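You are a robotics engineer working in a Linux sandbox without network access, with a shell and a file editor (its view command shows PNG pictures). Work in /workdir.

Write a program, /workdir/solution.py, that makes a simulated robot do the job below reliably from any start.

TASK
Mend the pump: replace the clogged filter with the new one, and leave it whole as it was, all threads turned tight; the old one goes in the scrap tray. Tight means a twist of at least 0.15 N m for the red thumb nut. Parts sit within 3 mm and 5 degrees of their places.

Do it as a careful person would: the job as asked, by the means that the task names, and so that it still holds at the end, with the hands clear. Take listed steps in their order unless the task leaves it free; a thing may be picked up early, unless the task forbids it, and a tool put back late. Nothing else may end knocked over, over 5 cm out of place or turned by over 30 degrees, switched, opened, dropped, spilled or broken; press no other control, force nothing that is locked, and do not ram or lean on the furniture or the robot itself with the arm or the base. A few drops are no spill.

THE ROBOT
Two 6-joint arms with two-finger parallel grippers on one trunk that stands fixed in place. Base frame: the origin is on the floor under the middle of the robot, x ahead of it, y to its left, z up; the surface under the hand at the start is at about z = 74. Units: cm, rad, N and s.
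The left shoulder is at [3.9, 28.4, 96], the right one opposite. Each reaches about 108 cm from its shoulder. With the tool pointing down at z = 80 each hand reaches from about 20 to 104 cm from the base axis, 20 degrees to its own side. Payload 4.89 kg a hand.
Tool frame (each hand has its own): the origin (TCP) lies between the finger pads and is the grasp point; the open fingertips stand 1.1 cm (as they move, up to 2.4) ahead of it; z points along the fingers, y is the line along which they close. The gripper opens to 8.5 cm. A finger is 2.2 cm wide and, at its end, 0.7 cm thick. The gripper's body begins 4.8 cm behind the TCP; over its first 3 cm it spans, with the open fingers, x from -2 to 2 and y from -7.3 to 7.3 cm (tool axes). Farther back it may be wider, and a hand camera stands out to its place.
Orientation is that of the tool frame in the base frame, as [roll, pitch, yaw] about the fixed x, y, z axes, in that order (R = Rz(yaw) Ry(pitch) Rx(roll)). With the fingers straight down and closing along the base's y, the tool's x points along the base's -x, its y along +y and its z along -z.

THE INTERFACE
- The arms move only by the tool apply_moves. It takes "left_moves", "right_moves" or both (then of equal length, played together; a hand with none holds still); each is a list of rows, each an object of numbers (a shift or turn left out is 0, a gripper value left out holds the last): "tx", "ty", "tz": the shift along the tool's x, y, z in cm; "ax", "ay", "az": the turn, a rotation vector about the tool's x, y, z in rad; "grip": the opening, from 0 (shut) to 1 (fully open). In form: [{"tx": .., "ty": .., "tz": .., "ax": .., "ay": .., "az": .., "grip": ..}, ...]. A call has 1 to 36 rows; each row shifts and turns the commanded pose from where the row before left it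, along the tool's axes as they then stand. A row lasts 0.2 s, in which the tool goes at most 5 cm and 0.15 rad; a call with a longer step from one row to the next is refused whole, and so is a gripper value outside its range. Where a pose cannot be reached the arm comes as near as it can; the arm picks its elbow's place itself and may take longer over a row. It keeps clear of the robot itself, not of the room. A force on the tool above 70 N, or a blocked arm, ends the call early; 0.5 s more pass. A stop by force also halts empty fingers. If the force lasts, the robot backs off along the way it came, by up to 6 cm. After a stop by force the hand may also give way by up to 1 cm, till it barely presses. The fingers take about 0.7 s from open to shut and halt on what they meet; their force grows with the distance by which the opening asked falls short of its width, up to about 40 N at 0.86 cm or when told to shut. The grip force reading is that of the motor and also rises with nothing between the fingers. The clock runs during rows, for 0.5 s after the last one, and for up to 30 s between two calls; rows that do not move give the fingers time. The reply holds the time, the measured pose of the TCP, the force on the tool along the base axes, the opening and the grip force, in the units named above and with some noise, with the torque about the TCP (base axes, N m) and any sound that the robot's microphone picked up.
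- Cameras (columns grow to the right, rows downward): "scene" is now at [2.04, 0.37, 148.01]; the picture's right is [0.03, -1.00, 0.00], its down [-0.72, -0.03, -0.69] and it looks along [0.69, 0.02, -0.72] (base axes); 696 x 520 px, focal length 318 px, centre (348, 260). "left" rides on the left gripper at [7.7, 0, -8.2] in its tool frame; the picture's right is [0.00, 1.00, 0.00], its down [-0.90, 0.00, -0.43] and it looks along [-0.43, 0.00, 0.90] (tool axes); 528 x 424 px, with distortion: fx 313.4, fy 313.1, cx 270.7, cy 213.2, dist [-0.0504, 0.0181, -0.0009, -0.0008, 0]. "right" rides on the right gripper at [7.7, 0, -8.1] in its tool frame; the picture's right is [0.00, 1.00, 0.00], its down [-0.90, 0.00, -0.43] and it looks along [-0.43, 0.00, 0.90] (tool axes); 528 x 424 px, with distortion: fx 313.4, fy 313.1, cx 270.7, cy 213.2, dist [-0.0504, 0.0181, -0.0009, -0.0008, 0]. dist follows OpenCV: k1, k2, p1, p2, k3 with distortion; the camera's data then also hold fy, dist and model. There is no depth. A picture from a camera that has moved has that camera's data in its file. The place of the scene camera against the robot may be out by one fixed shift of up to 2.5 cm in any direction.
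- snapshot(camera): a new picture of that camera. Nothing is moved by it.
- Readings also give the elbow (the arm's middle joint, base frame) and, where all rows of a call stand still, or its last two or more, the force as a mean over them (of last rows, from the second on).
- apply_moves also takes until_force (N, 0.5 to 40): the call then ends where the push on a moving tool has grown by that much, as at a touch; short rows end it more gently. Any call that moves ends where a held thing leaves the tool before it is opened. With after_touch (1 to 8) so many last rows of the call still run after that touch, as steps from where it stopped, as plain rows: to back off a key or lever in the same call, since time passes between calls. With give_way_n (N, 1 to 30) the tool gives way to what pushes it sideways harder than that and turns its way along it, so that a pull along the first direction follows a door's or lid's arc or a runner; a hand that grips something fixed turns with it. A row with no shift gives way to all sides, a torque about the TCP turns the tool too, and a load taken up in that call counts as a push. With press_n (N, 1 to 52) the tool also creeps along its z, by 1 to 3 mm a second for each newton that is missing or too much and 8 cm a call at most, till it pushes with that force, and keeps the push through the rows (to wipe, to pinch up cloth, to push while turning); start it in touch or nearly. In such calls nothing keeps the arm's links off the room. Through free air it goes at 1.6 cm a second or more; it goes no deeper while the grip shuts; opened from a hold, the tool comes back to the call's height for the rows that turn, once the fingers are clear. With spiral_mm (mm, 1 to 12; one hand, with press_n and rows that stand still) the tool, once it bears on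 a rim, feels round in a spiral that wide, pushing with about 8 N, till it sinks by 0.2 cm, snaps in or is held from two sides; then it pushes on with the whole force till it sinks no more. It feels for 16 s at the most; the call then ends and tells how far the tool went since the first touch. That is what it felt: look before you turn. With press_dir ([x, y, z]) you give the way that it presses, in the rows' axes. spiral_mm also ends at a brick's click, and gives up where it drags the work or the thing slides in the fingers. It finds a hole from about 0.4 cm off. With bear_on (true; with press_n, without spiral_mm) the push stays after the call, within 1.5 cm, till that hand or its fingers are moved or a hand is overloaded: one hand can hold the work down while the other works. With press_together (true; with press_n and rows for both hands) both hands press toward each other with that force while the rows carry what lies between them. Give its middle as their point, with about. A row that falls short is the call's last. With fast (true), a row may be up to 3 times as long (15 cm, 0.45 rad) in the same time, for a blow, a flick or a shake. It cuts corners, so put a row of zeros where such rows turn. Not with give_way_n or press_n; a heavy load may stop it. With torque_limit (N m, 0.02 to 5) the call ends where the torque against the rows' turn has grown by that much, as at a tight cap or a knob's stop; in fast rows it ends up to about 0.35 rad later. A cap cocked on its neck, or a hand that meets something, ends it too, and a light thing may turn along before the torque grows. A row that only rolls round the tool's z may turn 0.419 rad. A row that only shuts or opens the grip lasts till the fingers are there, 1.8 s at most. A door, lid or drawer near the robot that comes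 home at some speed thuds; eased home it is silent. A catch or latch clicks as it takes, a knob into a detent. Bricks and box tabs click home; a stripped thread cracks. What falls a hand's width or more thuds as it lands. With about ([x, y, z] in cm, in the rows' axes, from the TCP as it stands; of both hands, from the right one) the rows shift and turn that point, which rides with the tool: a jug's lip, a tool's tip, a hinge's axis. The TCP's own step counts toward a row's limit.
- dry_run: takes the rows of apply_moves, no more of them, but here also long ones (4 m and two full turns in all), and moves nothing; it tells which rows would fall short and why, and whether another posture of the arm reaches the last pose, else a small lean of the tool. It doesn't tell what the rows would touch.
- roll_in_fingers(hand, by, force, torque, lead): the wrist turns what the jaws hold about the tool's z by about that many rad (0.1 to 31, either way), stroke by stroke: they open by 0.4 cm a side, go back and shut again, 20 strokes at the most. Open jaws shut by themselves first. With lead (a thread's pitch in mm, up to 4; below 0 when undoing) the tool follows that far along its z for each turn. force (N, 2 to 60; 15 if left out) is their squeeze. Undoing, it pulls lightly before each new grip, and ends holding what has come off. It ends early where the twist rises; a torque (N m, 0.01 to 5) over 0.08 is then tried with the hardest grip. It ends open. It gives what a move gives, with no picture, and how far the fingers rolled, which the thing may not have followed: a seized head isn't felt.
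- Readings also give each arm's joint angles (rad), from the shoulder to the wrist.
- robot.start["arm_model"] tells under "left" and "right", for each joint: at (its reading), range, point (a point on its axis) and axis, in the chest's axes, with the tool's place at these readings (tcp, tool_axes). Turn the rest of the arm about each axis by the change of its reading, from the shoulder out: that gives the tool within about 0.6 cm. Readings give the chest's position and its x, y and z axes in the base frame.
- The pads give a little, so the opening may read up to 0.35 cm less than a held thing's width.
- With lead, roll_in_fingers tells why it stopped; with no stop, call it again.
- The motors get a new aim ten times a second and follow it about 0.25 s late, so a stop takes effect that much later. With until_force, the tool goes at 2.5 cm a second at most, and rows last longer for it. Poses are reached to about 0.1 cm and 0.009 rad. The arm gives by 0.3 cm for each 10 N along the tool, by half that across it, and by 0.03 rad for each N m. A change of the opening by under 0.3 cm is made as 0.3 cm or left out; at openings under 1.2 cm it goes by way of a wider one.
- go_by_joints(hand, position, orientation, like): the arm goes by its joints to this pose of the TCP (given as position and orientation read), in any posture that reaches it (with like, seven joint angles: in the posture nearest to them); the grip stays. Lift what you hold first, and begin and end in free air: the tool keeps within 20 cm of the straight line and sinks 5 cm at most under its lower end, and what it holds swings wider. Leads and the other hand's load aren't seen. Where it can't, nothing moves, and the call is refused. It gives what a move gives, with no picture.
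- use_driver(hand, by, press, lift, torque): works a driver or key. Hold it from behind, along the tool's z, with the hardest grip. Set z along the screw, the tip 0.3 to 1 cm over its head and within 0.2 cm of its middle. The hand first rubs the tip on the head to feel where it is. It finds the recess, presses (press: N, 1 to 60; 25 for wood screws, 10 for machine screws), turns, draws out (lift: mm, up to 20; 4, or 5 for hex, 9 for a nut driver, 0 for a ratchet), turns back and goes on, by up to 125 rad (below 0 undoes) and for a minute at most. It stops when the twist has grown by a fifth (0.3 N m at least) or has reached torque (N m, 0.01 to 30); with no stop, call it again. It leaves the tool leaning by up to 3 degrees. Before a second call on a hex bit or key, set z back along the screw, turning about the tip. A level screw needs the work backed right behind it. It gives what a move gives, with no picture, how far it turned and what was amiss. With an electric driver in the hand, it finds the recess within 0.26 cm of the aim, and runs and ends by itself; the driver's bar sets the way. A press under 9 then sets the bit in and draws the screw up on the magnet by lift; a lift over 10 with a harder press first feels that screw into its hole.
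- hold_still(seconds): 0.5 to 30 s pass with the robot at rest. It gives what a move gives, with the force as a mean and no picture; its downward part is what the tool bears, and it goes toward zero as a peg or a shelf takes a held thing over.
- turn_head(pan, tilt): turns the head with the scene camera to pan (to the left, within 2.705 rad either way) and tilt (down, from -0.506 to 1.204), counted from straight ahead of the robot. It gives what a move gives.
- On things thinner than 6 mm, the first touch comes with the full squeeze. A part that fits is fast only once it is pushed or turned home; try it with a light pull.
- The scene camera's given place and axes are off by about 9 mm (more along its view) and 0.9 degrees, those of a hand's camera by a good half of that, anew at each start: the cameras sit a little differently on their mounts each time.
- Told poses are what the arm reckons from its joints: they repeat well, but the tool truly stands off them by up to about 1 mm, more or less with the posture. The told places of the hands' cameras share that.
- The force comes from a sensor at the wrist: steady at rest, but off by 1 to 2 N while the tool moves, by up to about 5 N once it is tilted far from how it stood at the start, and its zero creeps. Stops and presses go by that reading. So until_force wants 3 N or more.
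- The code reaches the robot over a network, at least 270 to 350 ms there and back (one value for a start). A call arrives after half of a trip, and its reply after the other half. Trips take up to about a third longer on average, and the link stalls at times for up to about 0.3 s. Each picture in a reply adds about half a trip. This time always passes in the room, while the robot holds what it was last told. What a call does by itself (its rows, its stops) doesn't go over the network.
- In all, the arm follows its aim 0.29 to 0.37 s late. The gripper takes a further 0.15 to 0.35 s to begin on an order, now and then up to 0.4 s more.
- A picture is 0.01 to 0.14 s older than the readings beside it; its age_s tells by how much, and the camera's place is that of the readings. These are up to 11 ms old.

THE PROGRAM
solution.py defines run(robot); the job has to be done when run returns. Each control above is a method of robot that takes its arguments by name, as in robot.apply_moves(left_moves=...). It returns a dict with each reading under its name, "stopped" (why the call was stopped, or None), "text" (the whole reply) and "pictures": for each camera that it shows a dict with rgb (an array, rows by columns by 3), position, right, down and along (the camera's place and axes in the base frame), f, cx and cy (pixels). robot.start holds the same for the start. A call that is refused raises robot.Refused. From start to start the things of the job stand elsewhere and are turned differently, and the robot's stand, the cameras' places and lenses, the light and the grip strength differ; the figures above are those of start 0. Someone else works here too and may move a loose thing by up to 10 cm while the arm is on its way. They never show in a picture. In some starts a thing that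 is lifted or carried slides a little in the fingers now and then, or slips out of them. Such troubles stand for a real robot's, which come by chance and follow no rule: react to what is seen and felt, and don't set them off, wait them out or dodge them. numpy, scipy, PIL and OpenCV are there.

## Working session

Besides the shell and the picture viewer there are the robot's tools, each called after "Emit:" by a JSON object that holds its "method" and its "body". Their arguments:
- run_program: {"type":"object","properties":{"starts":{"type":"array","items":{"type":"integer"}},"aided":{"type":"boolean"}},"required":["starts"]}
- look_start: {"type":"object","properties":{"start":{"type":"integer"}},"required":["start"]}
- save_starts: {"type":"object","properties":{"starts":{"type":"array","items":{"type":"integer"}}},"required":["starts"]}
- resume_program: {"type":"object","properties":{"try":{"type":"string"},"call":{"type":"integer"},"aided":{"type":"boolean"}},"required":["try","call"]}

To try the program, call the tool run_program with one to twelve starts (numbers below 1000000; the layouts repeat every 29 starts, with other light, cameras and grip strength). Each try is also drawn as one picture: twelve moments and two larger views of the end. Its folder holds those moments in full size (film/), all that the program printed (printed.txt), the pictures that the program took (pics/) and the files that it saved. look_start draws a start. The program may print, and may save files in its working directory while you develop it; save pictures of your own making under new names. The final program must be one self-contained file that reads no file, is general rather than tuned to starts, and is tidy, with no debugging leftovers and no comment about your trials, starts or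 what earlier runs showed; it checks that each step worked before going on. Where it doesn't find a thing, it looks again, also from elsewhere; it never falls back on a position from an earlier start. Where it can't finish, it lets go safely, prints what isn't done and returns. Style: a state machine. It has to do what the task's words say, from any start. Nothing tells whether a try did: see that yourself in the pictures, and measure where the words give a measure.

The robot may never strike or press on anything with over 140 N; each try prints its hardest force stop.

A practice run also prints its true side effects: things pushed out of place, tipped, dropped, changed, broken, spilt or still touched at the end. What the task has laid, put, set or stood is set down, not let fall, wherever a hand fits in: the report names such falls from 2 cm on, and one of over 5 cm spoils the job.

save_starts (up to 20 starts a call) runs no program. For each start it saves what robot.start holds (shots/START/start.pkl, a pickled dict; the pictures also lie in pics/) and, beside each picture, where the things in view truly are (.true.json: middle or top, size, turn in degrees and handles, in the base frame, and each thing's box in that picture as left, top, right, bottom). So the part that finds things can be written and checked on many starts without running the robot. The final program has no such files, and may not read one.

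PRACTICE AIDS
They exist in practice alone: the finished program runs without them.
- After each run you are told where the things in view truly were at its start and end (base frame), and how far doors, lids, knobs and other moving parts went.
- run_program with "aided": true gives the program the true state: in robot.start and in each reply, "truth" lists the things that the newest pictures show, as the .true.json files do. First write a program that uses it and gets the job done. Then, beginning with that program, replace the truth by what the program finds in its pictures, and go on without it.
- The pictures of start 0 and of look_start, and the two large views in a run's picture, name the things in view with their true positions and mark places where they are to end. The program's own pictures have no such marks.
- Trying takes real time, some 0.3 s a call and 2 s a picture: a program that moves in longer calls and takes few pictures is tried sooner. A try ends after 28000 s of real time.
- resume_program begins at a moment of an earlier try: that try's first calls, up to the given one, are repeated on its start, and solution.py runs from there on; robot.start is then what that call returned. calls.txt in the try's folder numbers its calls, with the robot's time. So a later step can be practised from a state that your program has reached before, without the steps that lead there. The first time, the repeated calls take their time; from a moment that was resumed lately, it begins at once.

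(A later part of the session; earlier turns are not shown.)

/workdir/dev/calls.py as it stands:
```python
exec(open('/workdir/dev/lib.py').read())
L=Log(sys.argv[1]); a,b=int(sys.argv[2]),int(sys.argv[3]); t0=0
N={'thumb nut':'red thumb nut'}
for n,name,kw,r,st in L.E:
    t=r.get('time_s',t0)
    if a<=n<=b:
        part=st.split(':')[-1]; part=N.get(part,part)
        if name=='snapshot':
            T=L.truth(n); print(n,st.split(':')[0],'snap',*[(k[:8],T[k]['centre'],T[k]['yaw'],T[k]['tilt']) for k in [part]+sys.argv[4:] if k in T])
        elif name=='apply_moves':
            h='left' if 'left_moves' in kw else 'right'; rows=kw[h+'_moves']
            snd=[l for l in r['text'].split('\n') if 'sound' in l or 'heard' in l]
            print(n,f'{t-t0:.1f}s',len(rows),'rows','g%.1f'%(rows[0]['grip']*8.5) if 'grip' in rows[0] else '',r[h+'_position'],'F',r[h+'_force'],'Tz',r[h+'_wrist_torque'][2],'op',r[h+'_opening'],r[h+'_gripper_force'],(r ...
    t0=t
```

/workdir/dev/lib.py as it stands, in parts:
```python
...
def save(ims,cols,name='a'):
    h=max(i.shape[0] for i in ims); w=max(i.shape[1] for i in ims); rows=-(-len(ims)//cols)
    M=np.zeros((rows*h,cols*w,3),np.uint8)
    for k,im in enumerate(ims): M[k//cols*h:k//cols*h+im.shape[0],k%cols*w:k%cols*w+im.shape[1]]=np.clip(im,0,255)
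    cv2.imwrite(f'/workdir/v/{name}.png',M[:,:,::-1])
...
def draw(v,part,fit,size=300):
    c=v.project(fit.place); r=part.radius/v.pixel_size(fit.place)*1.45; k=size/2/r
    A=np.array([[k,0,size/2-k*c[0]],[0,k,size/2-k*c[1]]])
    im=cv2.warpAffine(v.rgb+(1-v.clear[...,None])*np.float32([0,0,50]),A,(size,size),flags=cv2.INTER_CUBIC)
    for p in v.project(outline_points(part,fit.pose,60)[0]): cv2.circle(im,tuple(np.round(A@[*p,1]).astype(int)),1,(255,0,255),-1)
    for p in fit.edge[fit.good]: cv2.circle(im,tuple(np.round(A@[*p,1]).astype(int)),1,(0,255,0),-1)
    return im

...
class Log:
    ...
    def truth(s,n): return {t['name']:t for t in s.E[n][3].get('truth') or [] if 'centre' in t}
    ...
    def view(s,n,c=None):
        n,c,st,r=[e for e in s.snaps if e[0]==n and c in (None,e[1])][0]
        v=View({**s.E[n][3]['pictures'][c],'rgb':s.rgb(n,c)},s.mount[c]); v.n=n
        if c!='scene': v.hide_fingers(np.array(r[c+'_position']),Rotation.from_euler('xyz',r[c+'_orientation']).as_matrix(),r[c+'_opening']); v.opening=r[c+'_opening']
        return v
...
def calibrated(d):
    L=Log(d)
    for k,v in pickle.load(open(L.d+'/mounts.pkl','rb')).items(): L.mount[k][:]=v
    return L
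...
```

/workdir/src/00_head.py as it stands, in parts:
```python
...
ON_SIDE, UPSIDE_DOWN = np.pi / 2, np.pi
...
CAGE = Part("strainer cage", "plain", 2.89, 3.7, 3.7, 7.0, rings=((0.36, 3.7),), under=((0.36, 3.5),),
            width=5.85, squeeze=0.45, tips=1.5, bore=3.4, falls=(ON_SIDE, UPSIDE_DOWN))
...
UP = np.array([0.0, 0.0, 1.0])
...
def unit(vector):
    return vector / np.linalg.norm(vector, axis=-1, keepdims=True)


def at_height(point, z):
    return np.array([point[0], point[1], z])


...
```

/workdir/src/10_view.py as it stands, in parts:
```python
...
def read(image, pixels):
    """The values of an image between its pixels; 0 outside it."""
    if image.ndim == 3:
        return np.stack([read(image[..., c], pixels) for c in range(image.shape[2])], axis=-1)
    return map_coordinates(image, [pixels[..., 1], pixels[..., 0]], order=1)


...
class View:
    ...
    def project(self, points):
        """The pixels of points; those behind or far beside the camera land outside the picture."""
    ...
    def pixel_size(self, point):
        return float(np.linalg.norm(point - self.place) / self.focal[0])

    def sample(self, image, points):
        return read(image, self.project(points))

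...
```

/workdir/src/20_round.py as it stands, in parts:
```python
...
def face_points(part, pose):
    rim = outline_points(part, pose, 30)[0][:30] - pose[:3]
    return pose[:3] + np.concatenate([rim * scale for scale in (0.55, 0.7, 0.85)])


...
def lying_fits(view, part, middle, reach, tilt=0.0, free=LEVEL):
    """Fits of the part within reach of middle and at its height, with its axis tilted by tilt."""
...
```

```bash
cd /workdir && cat dev/sabotage.py dev/wrap.py dev/lib.py dev/why.py dev/states.sh dev/ed.py
```

```text
# ---- dev: drop parts on purpose
_done = set(); _carry = Mender.carry
def carry(self):
    nxt = _carry(self); part, arm, b = self.part, self.arm, self.bench
    rng = np.random.default_rng(int(self.robot.start['left_position'][0] * 100) + len(_done) + SALT)
    if nxt == self.lost or part in _done or part not in VICTIMS: return nxt
    _done.add(part); tilt = float(rng.choice(TILTS[part])); h = 5 + 11 * max(tilt - 1.2, 0) * 1.8; P = b.obstacles()
    for spot in rng.permutation(b.free_spots(part.radius)):
        for yaw in yaws_for(arm, spot, 19):
            if arm.slack(spot + 22 * UP) > 1 and abs(abs(yaw - arm.heading(spot)) - 1.57) > (0.5 if tilt > 1.25 else 0) and all(arm.clearance(spot + z * UP, tool_axes(yaw, t), 6, P) > 2 for z, t in ((h, tilt), (22, tilt), (22, .75 * tilt), (22, tilt / 2), (22, tilt / 4), (17, 0))):
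                _STATE[0] = 'sabotage:' + part.name; _log('== SABOTAGE', part.name, tilt, spot, yaw)
                self.travel(spot + 22 * UP, yaw); arm.move(arm.aim, tilt=tilt); arm.move(spot + h * UP)
                self.let_go(); arm.grip(8.5); arm.move(spot + 22 * UP); arm.move(arm.aim, tilt=0.0)
                return self.lost
    return nxt
Mender.carry = carry
_choose = Mender.choose
def choose(self):
    nxt = _choose(self)
    if STOP and len(_done) == len(VICTIMS) and not self.bench.fallen: print('all righted'); return None
    return nxt
Mender.choose = choose


# ---- dev wrapper
import pickle as _pickle, time as _time, traceback as _tb
_run = run
class _Rec:
    def __init__(s, robot):
        s._r = robot; s.start = robot.start; s.Refused = robot.Refused; s._f = open('log.pkl', 'wb'); s._n = 0; s.t = 0
        s._put('start', {}, robot.start)
    def _put(s, name, kw, r):
        q = dict(r); q['pictures'] = {c: {k: v for k, v in p.items() if k != 'rgb'} for c, p in (r.get('pictures') or {}).items()}
        s.t = r.get('time_s', s.t)
        _pickle.dump((s._n, name, kw, q, _STATE[0]), s._f); s._f.flush(); s._n += 1
    def __getattr__(s, name):
        def call(**kw):
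            r = getattr(s._r, name)(**kw); s._put(name, kw, r); return r
        return call
_STATE = ['']; _REC = [None]
def _log(*a):
    with open('trace.txt', 'a') as f: print(f'#{_REC[0]._n-1} {_REC[0].t:.0f}s', *a, file=f)
np.set_printoptions(suppress=True, precision=2, linewidth=200)
def _show(v):
    if isinstance(v, Sighting): return f'<{v.pose[:3]}{"" if v.tilt == 0 else v.axis} s{v.support:.2f} d{v.detail:.1f} v{v.in_view:.2f} c{v.colour:.2f}>'
    if isinstance(v, Grasp): return f'grasp yaw{v.yaw:.2f} tilt{v.tilt} aside{v.aside:.1f} gap{v.gap:.1f}'
    if isinstance(v, Part): return v.name
    if isinstance(v, View): return 'view'
    if isinstance(v, Arm): return v.side
    if isinstance(v, (float, np.floating)): return f'{v:.2f}'
    if isinstance(v, (tuple, list)): return '(' + ','.join(map(_show, v)) + ')'
    if isinstance(v, np.ndarray) and v.size > 9: return 'array'
    if isinstance(v, np.ndarray): return str(v.ravel())
    return getattr(v, '__name__', None) or str(v)
def _trace(cls, name, state=False):
    f = getattr(cls, name, None)
    if f is None: return
    def g(self, *a, **k):
        if state:
            _STATE[0] = name + ':' + (self.part.name if getattr(self, 'part', None) else ''); _log('==', _STATE[0])
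            with open('mounts.pkl', 'wb') as m: _pickle.dump({x.side: x.mount_error for x in self.arms}, m)
        try: r = f(self, *a, **k)
        except Exception as e: _log('  ', name, 'raised', repr(e)[:200]); raise
        if not state: _log('  ', name, '' if name == 'note' else _show(a), '->', _show(r), *([self.place] if cls is Arm else []))
        return r
    g.__name__ = name; setattr(cls, name, g)
for _n in 'survey gauge take_stock choose look_again hemmed_in unscrew fetch align_helper carry park scrap thread seat lost screw tighten inspect search back_off retire give_up right'.split(): _trace(Mender, _n, True)
for _n in 'approach free_spot straddle_nut close_on look_closely'.split(): _trace(Mender, _n)
_trace(Bench, 'sightings'); _trace(Bench, 'leads')
def _tracef(name):
    f = globals()[name]
    def g(*a, **k):
        r = f(*a, **k)
        if not _STATE[0].startswith('gauge'): _log('  ', name, '->', _show(r), *([(r.place - a[0].tool[0]) @ a[0].tool[1] - [0, 0, a[1].grip_height]] if r and name == 'find_held' else []))
        return r
    globals()[name] = g
_tracef('find_held'); _tracef('locate')
for _n in 'feel_down settle'.split(): _trace(Arm, _n)
_follow = Arm.follow
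def _f(self, *a, **k):
    try: return _follow(self, *a, **k)
    finally:
        with open('aims.txt', 'a') as f: print(_REC[0]._n - 1, *self.aim.round(3), round(self.yaw, 3), file=f)
Arm.follow = _f
def run(robot):
    _REC[0] = _Rec(robot); t = _time.time()
    try: _run(_REC[0])
    except Exception: _log(_tb.format_exc()); print(_tb.format_exc()[-600:])
    _log('end real', round(_time.time() - t), 'cpu', round(_time.process_time()))
import re,glob,json,pickle,sys,os,time
exec(''.join(open(f).read() for f in sorted(glob.glob('/workdir/src/*.py'))))
np.set_printoptions(suppress=True,precision=3,linewidth=200)
def pic(path):
    c=json.load(open(path[:-4]+'.json')); c['rgb']=cv2.imread(path)[:,:,::-1]; return c
def pk(path):
    r=pickle.load(open(path,'rb')); return list(r['pictures'].values())[0], {t['name']:t for t in r.get('truth',[]) if 'centre' in t}
def shot(s):
    d=pickle.load(open(f'/workdir/shots/{s}/start.pkl','rb')); T={}
    for c in ('scene','left','right'):
        for t in json.load(open(f'/workdir/shots/{s}/pics/000_{c}.true.json'))['things']:
            if 'centre' in t: T[t['name']]=t
    return d,T
def save(ims,cols,name='a'):
    h=max(i.shape[0] for i in ims); w=max(i.shape[1] for i in ims); rows=-(-len(ims)//cols)
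    M=np.zeros((rows*h,cols*w,3),np.uint8)
    for k,im in enumerate(ims): M[k//cols*h:k//cols*h+im.shape[0],k%cols*w:k%cols*w+im.shape[1]]=np.clip(im,0,255)
    cv2.imwrite(f'/workdir/v/{name}.png',M[:,:,::-1])
def oldviews(s):
    m=np.zeros(6); V=[]
    for i in range(6):
        r=pickle.load(open(f'/workdir/runs/010_start{s}/v{i}.pkl','rb')); v=View(list(r['pictures'].values())[0],m); v.hide_fingers(*r['pose'],8.5); V.append(v)
    T={}
    for i in range(6): T.update(pk(f'/workdir/runs/010_start{s}/v{i}.pkl')[1])
    return V,T
def draw(v,part,fit,size=300):
    c=v.project(fit.place); r=part.radius/v.pixel_size(fit.place)*1.45; k=size/2/r
    A=np.array([[k,0,size/2-k*c[0]],[0,k,size/2-k*c[1]]])
    im=cv2.warpAffine(v.rgb+(1-v.clear[...,None])*np.float32([0,0,50]),A,(size,size),flags=cv2.INTER_CUBIC)
    for p in v.project(outline_points(part,fit.pose,60)[0]): cv2.circle(im,tuple(np.round(A@[*p,1]).astype(int)),1,(255,0,255),-1)
    for p in fit.edge[fit.good]: cv2.circle(im,tuple(np.round(A@[*p,1]).astype(int)),1,(0,255,0),-1)
    return im

def resid(v,part,f):
    e=((f.edge-v.project(outline_points(part,f.pose,FINE)[0]))*f.across).sum(1)*v.pixel_size(f.place); o=outline(part,FINE); out=''
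    key=o[1]*10+o[2]
    for k in sorted(set(key),reverse=True):
        m=(key==k)&f.good; out+=f' [{m.sum()} {e[m].mean() if m.any() else 0:.3f}]'
    return out
def startviews(d):
    V={c:View(p,np.zeros(6)) for c,p in d['pictures'].items()}
    for h in ('left','right'): V[h].hide_fingers(np.array(d[h+'_position']),Rotation.from_euler('xyz',d[h+'_orientation']).as_matrix(),8.5)
    return V
def leaf_err(L,T):
    if L is None or 'pump leaflet' not in T: return None if L is None else ('?',L.origin,np.degrees(np.arctan2(L.axes[1,0],L.axes[0,0])).round())
    t=T['pump leaflet']; c=L.origin+L.axes@[-9.65,0,13.1]
    return (c-t['centre']).round(1), round((np.degrees(np.arctan2(L.axes[1,0],L.axes[0,0]))+90-t['yaw']+180)%360-180,1), round(np.degrees(np.arccos(L.axes[2,2])),1)
class Log:
    """entries: n,name,kw,reply,state ; views by n"""
    def __init__(s,d):
        s.d=d=d if d.startswith('/') else glob.glob(f'/workdir/runs/{d}')[0]; s.E=[]; f=open(d+'/log.pkl','rb')
        while True:
            try: s.E.append(pickle.load(f))
            except Exception: break
        s.mount={c:np.zeros(6) for c in ('scene','left','right')}; s.T={}; s.snaps=[]; last=None
        for n,name,kw,r,st in s.E:
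            for t in r.get('truth') or []:
                if 'centre' in t: s.T.setdefault(t['name'],t)
            if 'left_position' in r: last=r
            for c in r['pictures']: s.snaps.append((n,c,st,last))
    def truth(s,n): return {t['name']:t for t in s.E[n][3].get('truth') or [] if 'centre' in t}
    def rgb(s,n,c): return cv2.imread(sorted(glob.glob(f'{s.d}/pics/*_{c}.png'),key=lambda f:int(os.path.basename(f).split('_')[0]))[[e[0] for e in s.snaps if e[1]==c].index(n)])[:,:,::-1]
    def view(s,n,c=None):
        n,c,st,r=[e for e in s.snaps if e[0]==n and c in (None,e[1])][0]
        v=View({**s.E[n][3]['pictures'][c],'rgb':s.rgb(n,c)},s.mount[c]); v.n=n
        if c!='scene': v.hide_fingers(np.array(r[c+'_position']),Rotation.from_euler('xyz',r[c+'_orientation']).as_matrix(),r[c+'_opening']); v.opening=r[c+'_opening']
        return v
    def hand(s): return [s.view(n,c) for n,c,_,_ in s.snaps if n and c!='scene']
    def scene(s): return [s.view(n,c) for n,c,_,_ in s.snaps if c=='scene']
class End(Exception): pass
class Fake:
    class Refused(Exception): pass
    def __init__(s,L,upto=10**9): s.L,s.n,s.upto=L,0,min(upto,len(L.E)-1); s.start=s.reply()
    def reply(s):
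        r=dict(s.L.E[s.n][3]); r['pictures']={c:{**p,'rgb':s.L.rgb(s.n,c)} for c,p in r['pictures'].items()}; return r
    def __getattr__(s,name):
        def call(**kw):
            if s.n>=s.upto or s.L.E[s.n+1][1]!=name: raise End(s.n)
            s.n+=1; return s.reply()
        return call
def replay(L,upto=10**9):
    m=Mender(Fake(L,upto))
    try: m.run()
    except End as e:
        if e.args[0]<min(upto,len(L.E)-1): print('diverged at',e)
    for a in m.arms: L.mount[a.side][:]=a.mount_error
    return m
def calibrated(d):
    L=Log(d)
    for k,v in pickle.load(open(L.d+'/mounts.pkl','rb')).items(): L.mount[k][:]=v
    return L
class _Board:
    def __init__(s,c): s.c=c
    def coloured(s,col,g): d=abs(g-s.c); return ((d[...,0]<13.5)&(d[...,1]<28)).astype(np.float32)
def synthetic(s):
    d,T=shot(s); R=type('R',(),{'start':d}); m=Mender(R); b=m.bench
    p=next((T[k] for k in ('strainer cage','red thumb nut','pump board','intake plate') if k in T)); b.pump=at_height(p['centre'],74.9); b.overhead=[_Board(b.pump)]
    if 'scrap tray' in T: b.tray=Tray(at_height(T['scrap tray']['centre'],75.3),0.0)
    for q in glob.glob(f'/workdir/runs/01[13]_start{s}'): T={**Log(q).T,**T}
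    if 'pump leaflet' in T: t=T['pump leaflet']; y=np.radians(t['yaw']-90); o=np.array(t['centre'][:2])+9.65*np.array([np.cos(y),np.sin(y)]); b.leaflet=Leaflet([*o,y,0,0],74)
    if 'new filter' in T: b.loose[NEW]=poses_of(np.array(T['new filter']['centre'])+1.1*UP,UP)[0]
    mid=b.pump+0.5*(b.pump-b.tray.floor) if b.tray else b.pump; m.main=m.arm=max(m.arms,key=lambda a:a.slack(mid))
    return m,T
exec(open('/workdir/dev/lib.py').read())
# why.py run:call:part ...
P={'N':NUT,'C':CAGE,'S':SCREEN,'O':OLD,'Y':NEW}; ims=[]
for a in sys.argv[1:]:
    run,n,k=a.split(':'); L=calibrated(run); n=int(n); part=P[k]; v=L.view(n)
    t=L.truth(n)['red thumb nut' if k=='N' else part.name]; p=at_height(t['centre'],t['foot_top_z'][0]+part.face-.05)
    F=lying_fits(v,part,p+[.13,.07,0],1.0); f=F[0] if F else fit_outline(v,part,poses_of(p,UP)[0]); ar=f.place+(part.radius+1.2)*spokes(36)
    print(a,len(F),(f.place-p).round(2),f's{f.support:.2f} d{f.detail:.2f} v{f.in_view:.2f} c{f.colour:.2f} teal {v.share("teal",ar):.2f} same {v.share(part.colour,ar):.2f}')
    ims.append(draw(v,part,f,300))
save(ims,3)
#!/bin/sh
for d in /workdir/runs/$1; do echo "$(basename $d): $(grep -o '== .*' $d/trace.txt | sed 's/== //; s/thumb nut/N/; s/strainer cage/C/; s/metal screen/S/; s/clogged filter/O/; s/new filter/Y/' | grep -v '^choose\|^carry\|^seat' | uniq -c | awk '{printf "%s%s ", $2, ($1>1?"x"$1:"")}' | sed 's/survey: gauge: take_stock: //; s/fetch:/f/g; s/park:/p/g; s/thread:/t/g; s/tighten:N inspect:N retire:N/END/' | cut -c1-${2:-330})"; done
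def ed(f,*pairs):
    import glob
    p=glob.glob(f'/workdir/src/{f}*')[0] if not f.startswith('/') else f; s=open(p).read()
    for a,b in zip(pairs[::2],pairs[1::2]):
        if isinstance(a,tuple):
            i=s.index(a[0]); j=s.index(a[1],i); assert s.count(a[0])==1,a; s=s[:i]+b+s[j:]
        else:
            assert s.count(a)==1,(s.count(a),a); s=s.replace(a,b)
    open(p,'w').write(s)
```

```bash
cd /workdir && dev/states.sh '016*' 900
```

```text
016_start30: unscrew:Nx7 SABOTAGE lost:N search:N fN pN fC pC fS pS 
016_start34: unscrew:Nx7 SABOTAGE lost:N search:N fN pN fC pC fS SABOTAGE lost:S search:S give_up:S 
016_start35: unscrew:Nx7 SABOTAGE lost:N search:N fN look_again:N search:N fNx4 pN fC pC lost:C fC back_off:C search:C fC pC fC pC fC pC fC pC fCx2 pC fCx4 pC fC pC fC pC fCx3 pC fC pC fC pC back_off:C pC lost:C fC back_off:C search:C fC lost:C fC back_off:C search:C fC pC fC pC give_up:C 
016_start40: unscrew:Nx7 SABOTAGE lost:N search:N fN pN fC pC fS lost:S fS SABOTAGE back_off:Sx2 pS 
016_start41: unscrew:Nx7 SABOTAGE lost:N search:N fN pN fC SABOTAGE lost:C search:C fC pC fCx2 pC fCx2 pC fC pC fC pC fC pC fC pC fC lost:C fC back_off:C search:C fC pC fC pC fC lost:C search:C fC pC fC lost:C fC back_off:C search:C fC lost:C search:C fC pC fCx2 pC fC pC give_up:C 
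016_start43: unscrew:Nx7 SABOTAGE lost:N search:N fN pN fC SABOTAGE lost:C search:C fC pC fC pC fC pC fC pC fC pC fC pC fC pC fCx2 pC fC pC fC pC fC pC fC pC fC pC fC pC fC pC fC lost:C search:C fC pC fCx2 pC fC pC fC pC fC pC give_up:C 
```

```bash
cd /workdir && awk '/SABOTAGE strainer/{f=1} f' runs/016_start43/trace.txt | head -60 | cut -c1-330
```

```text
#104 222s == SABOTAGE strainer cage 1.3 [ 61.49 -13.96  74.82] -0.6828287187613511
#111 241s == lost:strainer cage
#113 243s    locate -> None
#113 243s    locate -> None
#113 243s    locate -> None
#113 243s == choose:strainer cage
#113 243s == search:strainer cage
#119 252s    sightings (view,strainer cage,[70.49 -1.96 74.82],50,(0.00,3.14)) -> (<[ 65.53 -16.8   78.52] s0.92 d0.7 v1.00 c1.00>,<[ 65.55 -16.64  79.15][-0.07 -0.08  0.99] s0.88 d0.3 v1.00 c1.00>,<[ 65.53 -16.8   74.82][-0. -0. -1.] s0.96 d1.0 v1.00 c1.00>)
#119 252s    leads (view,strainer cage) -> ((1.45,[ 65.53 -16.8   78.52]),(0.87,[ 65.55 -16.64  79.15]),(1.99,[ 65.53 -16.8   74.82]),(0.96,[ 65.74 -16.71  76.67]),(0.34,[ 63.99 -51.96  76.67]))
#119 252s    sightings (view,strainer cage,[70.49 -1.96 74.82],50,(0.00,3.14)) -> (<[ 65.53 -16.81  78.52] s0.82 d0.2 v1.00 c1.00>,<[ 65.53 -16.81  74.82][-0. -0. -1.] s0.92 d1.0 v1.00 c1.00>)
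#119 252s    leads (view,strainer cage) -> ((0.65,[ 65.53 -16.81  78.52]),(1.81,[ 65.53 -16.81  74.82]),(0.99,[ 65.49 -16.46  76.67]),(0.40,[ 72.49 -30.71  76.67]))
#119 252s    sightings (view,strainer cage,[70.49 -1.96 74.82],50,(0.00,3.14)) -> (<[ 65.54 -16.84  78.52] s0.87 d0.3 v0.92 c1.00>,<[ 65.54 -16.84  74.82][-0. -0. -1.] s0.97 d1.0 v0.92 c1.00>)
#119 252s    leads (view,strainer cage) -> ((0.87,[ 65.54 -16.84  78.52]),(2.04,[ 65.54 -16.84  74.82]),(0.99,[ 65.24 -16.71  76.67]),(0.84,[68.99 51.54 76.67]))
#121 264s    sightings (view,strainer cage,[ 65.54 -16.84  74.82],5.00,(0.00,1.57,3.14)) -> (<[ 65.48 -16.82  78.52] s0.89 d0.4 v1.00 c1.00>,<[ 65.48 -16.82  74.82][-0. -0. -1.] s0.97 d1.0 v1.00 c1.00>)
#121 264s    look_closely (strainer cage,[ 65.54 -16.84  74.82]) -> True
#121 264s == choose:strainer cage
#121 264s == fetch:strainer cage
#121 264s    approach (strainer cage,[ 65.48 -16.82  74.82  -0.    -0.    -1.     0.  ]) -> (right,grasp yaw2.10 tilt0.0 aside0.0 gap3.6)
#123 273s    sightings (view,strainer cage,[ 65.48 -16.82  74.82],5.00,(0.00,1.57,3.14)) -> (<[ 65.49 -16.81  78.52] s0.86 d0.2 v1.00 c1.00>,<[ 65.49 -16.82  74.82][-0. -0. -1.] s0.96 d1.0 v1.00 c1.00>)
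#125 280s    sightings (view,strainer cage,[ 65.49 -16.82  74.82],1.00,(0.00,1.57,3.14)) -> (<[ 65.49 -16.85  78.52] s0.92 d0.5 v1.00 c0.97>,<[ 65.49 -16.86  74.82][-0. -0. -1.] s0.96 d0.8 v1.00 c1.00>)
#127 286s    feel_down (77.69) -> False [ 65.43 -16.81  77.67]
#128 288s    close_on (5.85) -> True
#128 288s == carry:strainer cage
#130 291s == park:strainer cage
#130 291s    free_spot (1.20) -> ([ 70.49 -13.96  74.82],-1.03)
#136 305s    feel_down (76.47) -> True [ 70.96 -14.8   78.53]
#140 312s    sightings (view,strainer cage,[ 69.58 -12.47  77.58],5.00,(0.00,1.57,3.14)) -> (<[ 70.42 -15.58  78.52] s0.62 d0.5 v1.00 c0.98>,<[ 71.32 -17.11  77.71][ 0.53 -0.85  0.  ] s0.99 d0.0 v1.00 c1.00>,<[ 71.32 -17.11  77.71][ 0.53 -0.85  0.  ] s0.99 d0.0 v1.00 c1.00>,<[ 69.35 -13.98  77.71][-0.53  0.85  0.  ] s0.99 d0.0 v
#140 312s == choose:strainer cage
#140 312s == fetch:strainer cage
#140 312s    approach (strainer cage,[ 71.32 -17.11  77.71   0.53  -0.85   0.     0.  ]) -> (right,grasp yaw-1.01 tilt1.2 aside0.0 gap3.7)
#142 317s    sightings (view,strainer cage,[ 71.32 -17.11  77.71],5.00,(0.00,1.57,3.14)) -> (<[ 71.3  -17.13  77.71][ 0.53 -0.85  0.  ] s0.98 d0.0 v1.00 c0.99>,<[ 69.34 -13.99  77.71][-0.53  0.85  0.  ] s0.98 d0.0 v1.00 c1.00>)
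#145 331s    feel_down (78.08) -> False [ 70.81 -16.31  78.12]
#146 333s    close_on (5.85) -> True
#146 333s == carry:strainer cage
#149 338s    find_held -> <[ 71.1  -16.91  92.49][ 0.2  -0.3   0.93] s0.86 d0.3 v0.90 c0.99> [-0.68 -0.03 -0.32]
#149 338s == park:strainer cage
#149 338s    free_spot (-0.37) -> ([ 70.49 -13.96  74.82],1.15)
#151 342s    find_held -> <[ 70.69 -13.25  92.45][0.15 0.33 0.93] s0.82 d0.3 v0.90 c0.94> [-0.67  0.03 -0.35]
#155 351s    feel_down (75.71) -> True [ 70.23 -14.26  77.71]
#159 356s    sightings (view,strainer cage,[ 70.39 -13.9   78.54],5.00,(0.00,1.57,3.14)) -> (<[ 70.33 -13.93  78.52] s0.89 d0.4 v1.00 c1.00>,<[ 70.44 -13.69  78.52] s0.62 d0.6 v1.00 c0.99>,<[ 70.08 -14.38  78.52] s0.58 d0.7 v1.00 c0.99>,<[ 70.33 -13.93  74.82][-0. -0. -1.] s0.96 d1.0 v1.00 c1.00>)
#159 356s == choose:strainer cage
#159 356s == fetch:strainer cage
#159 356s    approach (strainer cage,[ 70.33 -13.93  74.82  -0.    -0.    -1.     0.  ]) -> (right,grasp yaw1.15 tilt0.0 aside0.0 gap3.0)
#161 364s    sightings (view,strainer cage,[ 70.33 -13.93  74.82],5.00,(0.00,1.57,3.14)) -> (<[ 70.35 -13.94  78.52] s0.84 d0.2 v1.00 c1.00>,<[ 70.5  -13.72  78.52] s0.61 d0.6 v1.00 c1.00>,<[ 70.36 -13.94  74.82][-0. -0. -1.] s0.95 d1.0 v1.00 c1.00>)
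#163 371s    sightings (view,strainer cage,[ 70.36 -13.94  74.82],1.00,(0.00,1.57,3.14)) -> (<[ 70.34 -13.97  78.52] s0.92 d0.5 v1.00 c0.94>,<[ 70.34 -13.97  74.82][-0. -0. -1.] s0.97 d1.0 v1.00 c1.00>)
#165 377s    feel_down (77.69) -> False [ 70.31 -13.98  77.66]
#166 380s    close_on (5.85) -> True
#166 380s == carry:strainer cage
#168 382s == park:strainer cage
#168 382s    free_spot (1.20) -> ([ 70.49 -13.96  74.82],-1.03)
#174 396s    feel_down (76.56) -> True [ 70.92 -14.76  78.71]
#178 402s    sightings (view,strainer cage,[ 69.57 -12.47  77.66],5.00,(0.00,1.57,3.14)) -> (<[ 71.86 -14.82  78.52] s0.66 d0.6 v1.00 c1.00>,<[ 72.69 -16.36  77.71][ 0.49 -0.87  0.  ] s0.99 d0.0 v1.00 c0.98>,<[ 70.88 -13.14  77.71][-0.49  0.87  0.  ] s0.99 d0.0 v1.00 c1.00>)
#178 402s == choose:strainer cage
#178 402s == fetch:strainer cage
#178 402s    approach (strainer cage,[ 72.69 -16.36  77.71   0.49  -0.87   0.     0.  ]) -> (right,grasp yaw-1.06 tilt1.2 aside0.0 gap4.3)
#180 408s    sightings (view,strainer cage,[ 72.69 -16.36  77.71],5.00,(0.00,1.57,3.14)) -> (<[ 71.74 -14.65  78.52] s0.66 d0.9 v1.00 c0.99>,<[ 72.68 -16.38  77.71][ 0.49 -0.87  0.  ] s1.00 d0.0 v1.00 c1.00>,<[ 70.88 -13.15  77.71][-0.49  0.87  0.  ] s1.00 d0.0 v1.00 c1.00>)
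#183 421s    feel_down (78.08) -> False [ 72.18 -15.58  78.16]
#184 424s    close_on (5.85) -> True
#184 424s == carry:strainer cage
#187 429s    find_held -> <[ 72.49 -16.13  92.48][ 0.18 -0.31  0.93] s0.88 d0.4 v0.90 c1.00> [-0.66 -0.02 -0.35]
```

```bash
cd /workdir && cat > /tmp/q.py <<'E'
exec(open('/workdir/dev/lib.py').read())
L=calibrated(sys.argv[1]); name=sys.argv[2]; a,b=int(sys.argv[3]),int(sys.argv[4])
for n,c,st,_ in L.snaps:
    if a<=n<=b:
        t=L.truth(n).get(name)
        if t: print(n,st,{k:v for k,v in t.items() if k not in('name','box','size','handles')})
E
python3 /tmp/q.py 016_start43 'strainer cage' 130 200 | cut -c1-260
```

```text
130 carry:strainer cage {'centre': [65.5, -16.9, 90.8], 'yaw': -144.0, 'tilt': 180, 'foot_top_z': [88.9, 92.7]}
132 park:strainer cage {'centre': [70.4, -13.8, 90.8], 'yaw': 37.0, 'tilt': 180, 'foot_top_z': [89.0, 92.7]}
140 park:strainer cage {'centre': [70.4, -15.5, 77.9], 'yaw': 32.0, 'tilt': 90, 'foot_top_z': [74.0, 81.7]}
142 fetch:strainer cage {'centre': [70.4, -15.5, 77.9], 'yaw': 32.0, 'tilt': 90, 'foot_top_z': [74.0, 81.7]}
149 carry:strainer cage {'centre': [70.8, -16.3, 90.9], 'yaw': 56.0, 'tilt': 159, 'foot_top_z': [87.8, 94.0]}
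151 park:strainer cage {'centre': [70.4, -13.9, 90.8], 'yaw': 179.0, 'tilt': 159, 'foot_top_z': [87.7, 94.0]}
159 park:strainer cage {'centre': [70.4, -14.0, 76.7], 'yaw': -179.0, 'tilt': 180, 'foot_top_z': [74.9, 78.6]}
161 fetch:strainer cage {'centre': [70.4, -14.0, 76.7], 'yaw': -179.0, 'tilt': 180, 'foot_top_z': [74.9, 78.6]}
163 fetch:strainer cage {'centre': [70.4, -14.0, 76.7], 'yaw': -179.0, 'tilt': 180, 'foot_top_z': [74.9, 78.6]}
168 carry:strainer cage {'centre': [70.3, -13.9, 90.9], 'yaw': 176.0, 'tilt': 180, 'foot_top_z': [89.0, 92.8]}
170 park:strainer cage {'centre': [70.5, -14.0, 90.9], 'yaw': 52.0, 'tilt': 180, 'foot_top_z': [89.0, 92.7]}
178 park:strainer cage {'centre': [71.8, -14.7, 77.8], 'yaw': 29.0, 'tilt': 90, 'foot_top_z': [74.9, 80.7]}
180 fetch:strainer cage {'centre': [71.8, -14.7, 77.8], 'yaw': 29.0, 'tilt': 90, 'foot_top_z': [74.9, 80.7]}
187 carry:strainer cage {'centre': [72.2, -15.5, 90.9], 'yaw': 31.0, 'tilt': 159, 'foot_top_z': [88.1, 93.7]}
189 park:strainer cage {'centre': [70.4, -13.9, 90.9], 'yaw': 157.0, 'tilt': 159, 'foot_top_z': [88.1, 93.7]}
197 park:strainer cage {'centre': [70.4, -14.0, 76.7], 'yaw': 157.0, 'tilt': 180, 'foot_top_z': [74.9, 78.6]}
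199 fetch:strainer cage {'centre': [70.4, -14.0, 76.7], 'yaw': 157.0, 'tilt': 180, 'foot_top_z': [74.9, 78.6]}
```

```bash
cd /workdir && cat > /tmp/q2.py <<'E'
exec(open('/workdir/dev/lib.py').read())
ims=[]
for a in sys.argv[2:]:
    run,n=a.split(':'); L=calibrated(run); n=int(n); v=L.view(n); t=L.truth(n)[sys.argv[1]]
    c=v.project(np.array(t['centre'])); r=5/v.pixel_size(np.array(t['centre'])); size=300; k=size/2/r
    ims.append(cv2.warpAffine(v.rgb,np.array([[k,0,size/2-k*c[0]],[0,k,size/2-k*c[1]]]),(size,size),flags=cv2.INTER_CUBIC))
save(ims,3)
E
python3 /tmp/q2.py 'strainer cage' 016_start43:140 016_start43:142 016_start43:149 016_start43:178 016_start43:180 016_start43:161
```

```text
(no output)
```

View /workdir/v/a.png

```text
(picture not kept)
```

```bash
cd /workdir; grep -n -B7 -A3 '== lost' runs/016_start41/trace.txt | grep -v 'locate' | cut -c1-200 | sed -n 22,70p; python3 dev/events.py '016*' | cut -c1-250 | head -30
```

```text
177-#264 592s == carry:strainer cage
178-#265 594s    carry raised Slipped()
179-#265 594s == carry:strainer cage
180:#267 599s == lost:strainer cage
182-#269 601s == choose:strainer cage
183-#269 601s == fetch:strainer cage
--
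225-#320 721s    approach (strainer cage,[ 75.21 -24.2   74.82  -0.    -0.    -1.     0.  ]) -> (right,grasp yaw-1.03 tilt1.2 aside0.0 gap3.0)
226-#322 729s    sightings (view,strainer cage,[ 75.21 -24.2   74.82],5.00,(0.00,1.57,3.14)) -> (<[ 75.24 -24.27  78.52] s0.83 d0.1 v1.00 c1.00>,<[ 75.24 -24.27  74.82][-0. -0. -1.] s0.89 d0.6 v1.00 c
227-#325 742s    feel_down (77.04) -> False [ 75.73 -25.13  77.04]
228-#326 744s    close_on (5.85) -> True
229-#326 744s == carry:strainer cage
230-#328 748s    carry raised Slipped()
231-#328 748s == carry:strainer cage
232:#329 750s == lost:strainer cage
--
260-#358 819s    approach (strainer cage,[ 77.44 -26.65  77.71   0.36  -0.93   0.     0.  ]) -> (right,grasp yaw-1.21 tilt1.2 aside0.0 gap5.1)
261-#360 825s    sightings (view,strainer cage,[ 77.44 -26.65  77.71],5.00,(0.00,1.57,3.14)) -> (<[ 76.13 -25.05  78.52] s0.59 d0.6 v1.00 c0.93>,<[ 77.46 -26.65  77.71][ 0.36 -0.93  0.  ] s1.00 d0.0 v
262-#363 838s    feel_down (78.08) -> False [ 77.13 -25.79  78.09]
263-#364 841s    close_on (5.85) -> True
264-#364 841s == carry:strainer cage
265-#365 843s    carry raised Slipped()
266-#365 843s == carry:strainer cage
267:#367 848s == lost:strainer cage
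269-#369 849s == choose:strainer cage
270-#369 849s == fetch:strainer cage
--
288-#384 887s    sightings (view,thumb nut,[78.5  -2.42 76.22],12.00,(0.00)) -> ()
289-#384 887s    sightings (view,strainer cage,[ 74.31 -19.91  74.82],5.00,(0.00,1.57,3.14)) -> (<[ 74.31 -19.96  78.52] s0.87 d0.3 v1.00 c1.00>,<[ 74.31 -19.97  74.82][-0. -0. -1.] s0.96 d1.0 v1.00 c
290-#387 900s    feel_down (77.45) -> False [ 74.28 -20.6   77.42]
291-#388 902s    close_on (5.85) -> True
292-#388 902s == carry:strainer cage
293-#390 905s    carry raised Slipped()
294-#390 905s == carry:strainer cage
295:#391 907s == lost:strainer cage
--- 016_start30
#63 carry:thumb nut inhand [0.01 0.05 0.29] tilt 0
#91 carry:thumb nut inhand [-0.3   0.03 -0.17] tilt 56
--- 016_start34
#62 carry:thumb nut inhand [-0.07 -0.    0.26] tilt 0
#122 sabotage:metal screen heard: thud
--- 016_start35
#80-81 fetch:thumb nut MOVED red thumb nut [70.0, 16.7, 75.6]->[70.3, 14.4, 75.7]
#81-82 fetch:thumb nut MOVED red thumb nut [70.3, 14.4, 75.7]->[71.9, 9.2, 75.7]
#111 carry:thumb nut inhand [-0.05 -0.02  0.27] tilt 180
#126 park:strainer cage STOP in row 7 (left hand): the held thing left the tool; th z91.77 op5.44
#126 park:strainer cage heard: thud
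#150 carry:strainer cage inhand [ 0.12 -0.   -0.68] tilt 90
#253 carry:strainer cage inhand [0.23 0.05 0.14] tilt 102
#273 carry:strainer cage inhand [-0.    0.01 -0.75] tilt 111
#334 carry:strainer cage inhand [ 0.02 -0.04 -0.56] tilt 111
#353 carry:strainer cage inhand [0.25 0.06 0.04] tilt 102
#362 carry:strainer cage inhand [-2.64 -0.09  0.7 ] tilt 111
#364 park:strainer cage inhand [-2.67  0.02  0.87] tilt 111
#365 park:strainer cage STOP in row 13 (left hand): the held thing left the tool; t z84.82 op5.44
#390 carry:strainer cage STOP in row 6 (left hand): the held thing left the tool; th z91.8 op5.4
--- 016_start40
#90 carry:thumb nut inhand [ 0.27 -0.03  0.11] tilt 180
#92 park:thumb nut inhand [ 0.12 -0.06  0.2 ] tilt 179
#117 carry:metal screen STOP in row 5 (right hand): the held thing left the tool; t z91.7 op1.0
#127 sabotage:metal screen STOP in row 20 (right hand): the arm was blocked (upper arm z98.01 op1.57
#128 back_off:metal screen STOP in row 2 (right hand): the arm was blocked (upper arm  z98.45 op1.57
#129 carry:metal screen STOP in row 2 (right hand): the arm was blocked (upper arm  z99.47 op1.57
#129-130 back_off:metal screen MOVED pump leaflet [44.6, -7.8, 87.3]->[44.2, -7.0, 87.3]
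--- 016_start41
```

```bash
cd /workdir && awk '/SABOTAGE metal/{f=1} f' runs/016_start34/trace.txt | grep -v 'sightings.*()$' | head -24 | cut -c1-250; python3 /tmp/q.py 016_start34 'metal screen' 120 400 | cut -c1-200 | tail -4;  python3 /tmp/q.py 016_start34 'strainer cage' 120 400 | cut -c1-200 | tail -1
```

```text
#118 232s == SABOTAGE metal screen 2.0 [ 69.55 -28.    74.82] -0.9241295430345354
#125 252s == lost:metal screen
#127 255s    locate -> None
#127 255s    locate -> None
#127 255s    locate -> None
#127 255s == choose:metal screen
#127 255s == search:metal screen
#133 264s    leads (view,metal screen) -> ((0.80,[ 67.55 -57.75  75.39]),(0.67,[ 50.05 -59.    75.39]))
#133 264s    leads (view,metal screen) -> ((0.51,[85.3  -3.75 75.39]),(0.49,[104.3  -23.25  75.39]),(0.47,[125.3   -6.5   75.39]))
#133 264s    leads (view,metal screen) -> ((0.46,[ 86.05 -11.75  75.39]),(0.41,[ 67.05 -21.    75.39]))
#135 276s    look_closely (metal screen,[ 67.55 -57.75  75.39]) -> False
#137 278s    look_closely (metal screen,[ 50.05 -59.    75.39]) -> False
#137 278s    look_closely (metal screen,[85.3  -3.75 75.39]) -> False
#137 278s    look_closely (metal screen,[104.3  -23.25  75.39]) -> False
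#137 278s    look_closely (metal screen,[125.3   -6.5   75.39]) -> False
#139 283s    look_closely (metal screen,[ 86.05 -11.75  75.39]) -> False
#141 286s    look_closely (metal screen,[ 67.05 -21.    75.39]) -> False
#147 295s    leads (view,metal screen) -> ((0.74,[ 25.55 -27.25  75.39]))
#147 295s    leads (view,metal screen) -> ((0.48,[125.55 -22.    75.39]),(0.40,[114.55 -11.5   75.39]),(0.36,[ 63.55 -36.5   75.39]))
#147 295s    leads (view,metal screen) -> ((0.59,[ 56.55 -67.    75.39]),(0.40,[ 67.05 -21.    75.39]),(0.40,[ 37.8  -61.5   75.39]))
#147 295s    look_closely (metal screen,[ 25.55 -27.25  75.39]) -> False
#149 307s    look_closely (metal screen,[ 56.55 -67.    75.39]) -> False
#149 307s    look_closely (metal screen,[125.55 -22.    75.39]) -> False
#149 307s    look_closely (metal screen,[114.55 -11.5   75.39]) -> False
145 search:metal screen {'centre': [66.9, -21.9, 77.1], 'yaw': -83.0, 'tilt': 53, 'foot_top_z': [74.1, 80.2]}
147 search:metal screen {'centre': [66.9, -21.9, 77.1], 'yaw': -83.0, 'tilt': 53, 'foot_top_z': [74.1, 80.2]}
155 search:metal screen {'centre': [66.9, -21.9, 77.1], 'yaw': -83.0, 'tilt': 53, 'foot_top_z': [74.1, 80.2]}
161 search:metal screen {'centre': [66.9, -21.9, 77.1], 'yaw': -83.0, 'tilt': 53, 'foot_top_z': [74.1, 80.2]}
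163 search:metal screen {'centre': [70.6, -19.0, 76.7], 'yaw': 135.0, 'tilt': 0, 'foot_top_z': [74.9, 78.6]}
```

```bash
cd /workdir && python3 /tmp/q2.py 'metal screen' 016_start34:141 016_start34:133 016_start34:145; python3 dev/events.py '016_start4[13]' | cut -c1-150 | grep -v inhand; python3 dev/calls.py 016_start40 126 130 | cut -c1-400
```

```text
--- 016_start41
#265 carry:strainer cage STOP in row 4 (right hand): the held thing left the tool; t z84.75 op5.31
#328 carry:strainer cage STOP in row 7 (right hand): the held thing left the tool; t z88.46 op5.31
#328 carry:strainer cage heard: thud
#365 carry:strainer cage STOP in row 3 (right hand): the held thing left the tool; t z84.85 op5.37
#390 carry:strainer cage STOP in row 6 (right hand): the held thing left the tool; t z90.61 op5.43
#390 carry:strainer cage heard: thud
--- 016_start43
#415 carry:strainer cage STOP in row 4 (right hand): the held thing left the tool; t z84.8 op5.41
126 2.9s 5 rows  [67.44, -21.02, 96.72] F [0.4, 0.4, 0.4] Tz -0.01 op 1.57 17.7 
127 5.6s 20 rows  [67.73, -21.66, 98.01] F [0.0, -1.2, -1.8] Tz -0.33 op 1.57 17.4 in row 20 (right hand): the arm was blocked (upper arm
128 1.3s 2 rows  [67.67, -21.86, 98.45] F [0.6, -0.7, -2.0] Tz -0.2 op 1.57 18.0 in row 2 (right hand): the arm was blocked (upper arm 
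129 1.8s 2 rows  [67.94, -22.55, 99.47] F [0.9, -0.7, -1.1] Tz -0.2 op 1.57 17.7 in row 2 (right hand): the arm was blocked (upper arm 
130 1.2s 1 rows  [67.97, -22.57, 99.44] F [1.0, -1.1, -2.0] Tz -0.21 op 1.57 17.7 
```

View /workdir/v/a.png

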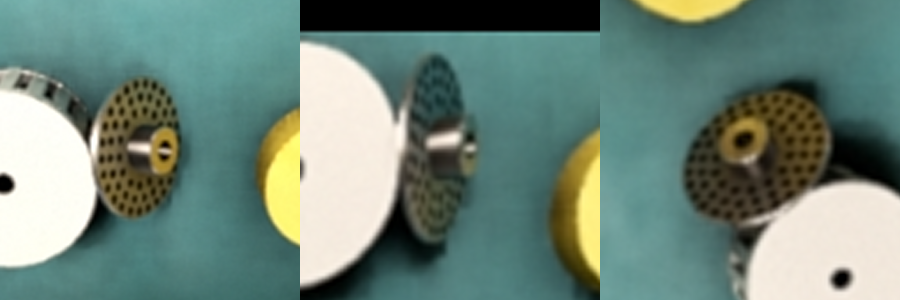

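```bash
cd /workdir && cat > /tmp/q3.py <<'E'
exec(open('/workdir/dev/lib.py').read())
ims=[]
for run in ('016_start35','016_start41','016_start43'):
    L=calibrated(run); k=0
    for n,c,st,_ in L.snaps:
        t=L.truth(n).get('strainer cage')
        if not t or c=='scene' or not st.startswith('fetch') or abs(t.get('tilt',0)-90)>5: continue
        k+=1
        if k>6: break
        v=L.view(n); F=lying_fits(v,CAGE,at_height(t['centre'],77.75),2.5,ON_SIDE)
        if not F: print(run,n,'none'); continue
        f=F[0]; axis=f.axis; top=(v.place-f.place)@axis>0
        end=face_points(CAGE,f.pose)-(not top)*CAGE.face*axis
        e=np.sqrt(v.sample(v.edges,end)[:,::2].sum(1))
        print(len(ims),run,n,top,np.percentile(e,[25,50,75]).round(3), round(unit(v.place-end.mean(0))@axis,2))
        ims.append(draw(v,CAGE,replace(f,pose=np.r_[end.mean(0),f.pose[3:]*(1 if top else -1)],good=f.good&False),160))
save(ims,6)
E
OMP_NUM_THREADS=1 python3 /tmp/q3.py
```

```text
0 016_start35 143 True [0.03  0.063 0.093] 0.24
1 016_start35 145 True [0.031 0.054 0.104] 0.38
2 016_start35 181 True [0.043 0.066 0.093] 0.25
3 016_start35 219 True [0.046 0.067 0.094] 0.25
4 016_start35 221 True [0.037 0.061 0.094] 0.24
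5 016_start35 223 False [0.034 0.047 0.078] -0.38
6 016_start41 142 False [0.043 0.094 0.153] -0.26
7 016_start41 144 False [0.042 0.098 0.162] -0.26
8 016_start41 146 True [0.024 0.066 0.138] 0.4
9 016_start41 163 False [0.047 0.093 0.135] -0.25
10 016_start41 165 True [0.046 0.092 0.142] 0.25
11 016_start41 167 False [0.023 0.071 0.137] -0.4
12 016_start43 142 False [0.016 0.032 0.058] -0.21
13 016_start43 180 False [0.019 0.032 0.067] -0.21
14 016_start43 218 False [0.019 0.032 0.062] -0.21
15 016_start43 256 False [0.02  0.031 0.055] -0.22
16 016_start43 258 False [0.028 0.048 0.099] -0.25
17 016_start43 260 False [0.022 0.045 0.077] -0.39
```

View /workdir/v/a.png

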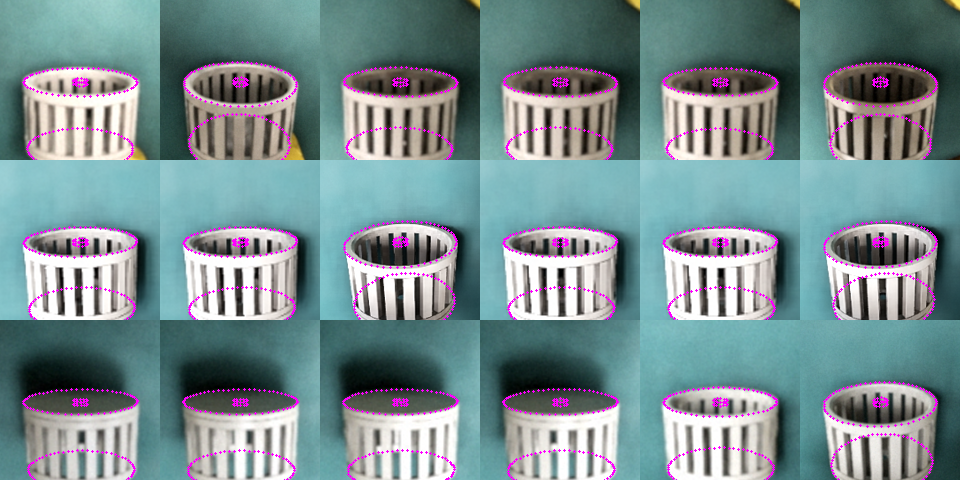

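```bash
cd /workdir && python3 - <<'E'
s=open('/tmp/q3.py').read()
s=s.replace("e=np.sqrt(v.sample(v.edges,end)[:,::2].sum(1))","line=end.mean(0)+np.outer(np.linspace(-0.6,0.6,25)*CAGE.radius,np.cross(axis,UP)); e=abs(np.diff(np.log(v.sample(v.rgb,line).mean(1)+30)))").replace("k>6","k>9")
open('/tmp/q3.py','w').write(s)
E
OMP_NUM_THREADS=1 python3 /tmp/q3.py | awk '{print $1,$2,$3,$5,$6,$7,$8,$9,$10}'
```

```text
0 016_start35 143 [0.064 0.162 0.275] 0.24  
1 016_start35 145 [0.116 0.464 0.94 ] 0.38 
2 016_start35 181 [0.092 0.142 0.283] 0.25  
3 016_start35 219 [0.058 0.188 0.284] 0.25  
4 016_start35 221 [0.052 0.156 0.305] 0.24  
5 016_start35 223 [0.104 0.22 0.485] -0.38  
6 016_start35 240 [0.031 0.107 0.24 ] 0.23 
7 016_start35 242 [0.062 0.176 0.334] 0.25  
8 016_start35 244 [0.066 0.135 0.235] 0.24  
9 016_start41 142 [0.064 0.333 0.548] -0.26  
10 016_start41 144 [0.049 0.318 0.592] -0.26  
11 016_start41 146 [0.063 0.343 0.916] 0.4  
12 016_start41 163 [0.037 0.333 0.601] -0.25  
13 016_start41 165 [0.038 0.374 0.658] 0.25  
14 016_start41 167 [0.043 0.349 0.881] -0.4  
15 016_start41 203 [0.04 0.32 0.586] 0.28  
16 016_start41 241 [0.055 0.188 0.527] 0.29  
17 016_start41 303 [0.004 0.009 0.035] -0.21  
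18 016_start43 142 [0.007 0.019 0.037] -0.21  
19 016_start43 180 [0.013 0.02 0.055] -0.21  
20 016_start43 218 [0.006 0.017 0.04 ] -0.21 
21 016_start43 256 [0.008 0.019 0.034] -0.22  
22 016_start43 258 [0.04 0.089 0.328] -0.25  
23 016_start43 260 [0.07 0.392 0.682] -0.39  
24 016_start43 277 [0.004 0.024 0.033] -0.22  
25 016_start43 315 [0.005 0.006 0.034] -0.23  
26 016_start43 353 [0.011 0.022 0.039] -0.21  
```

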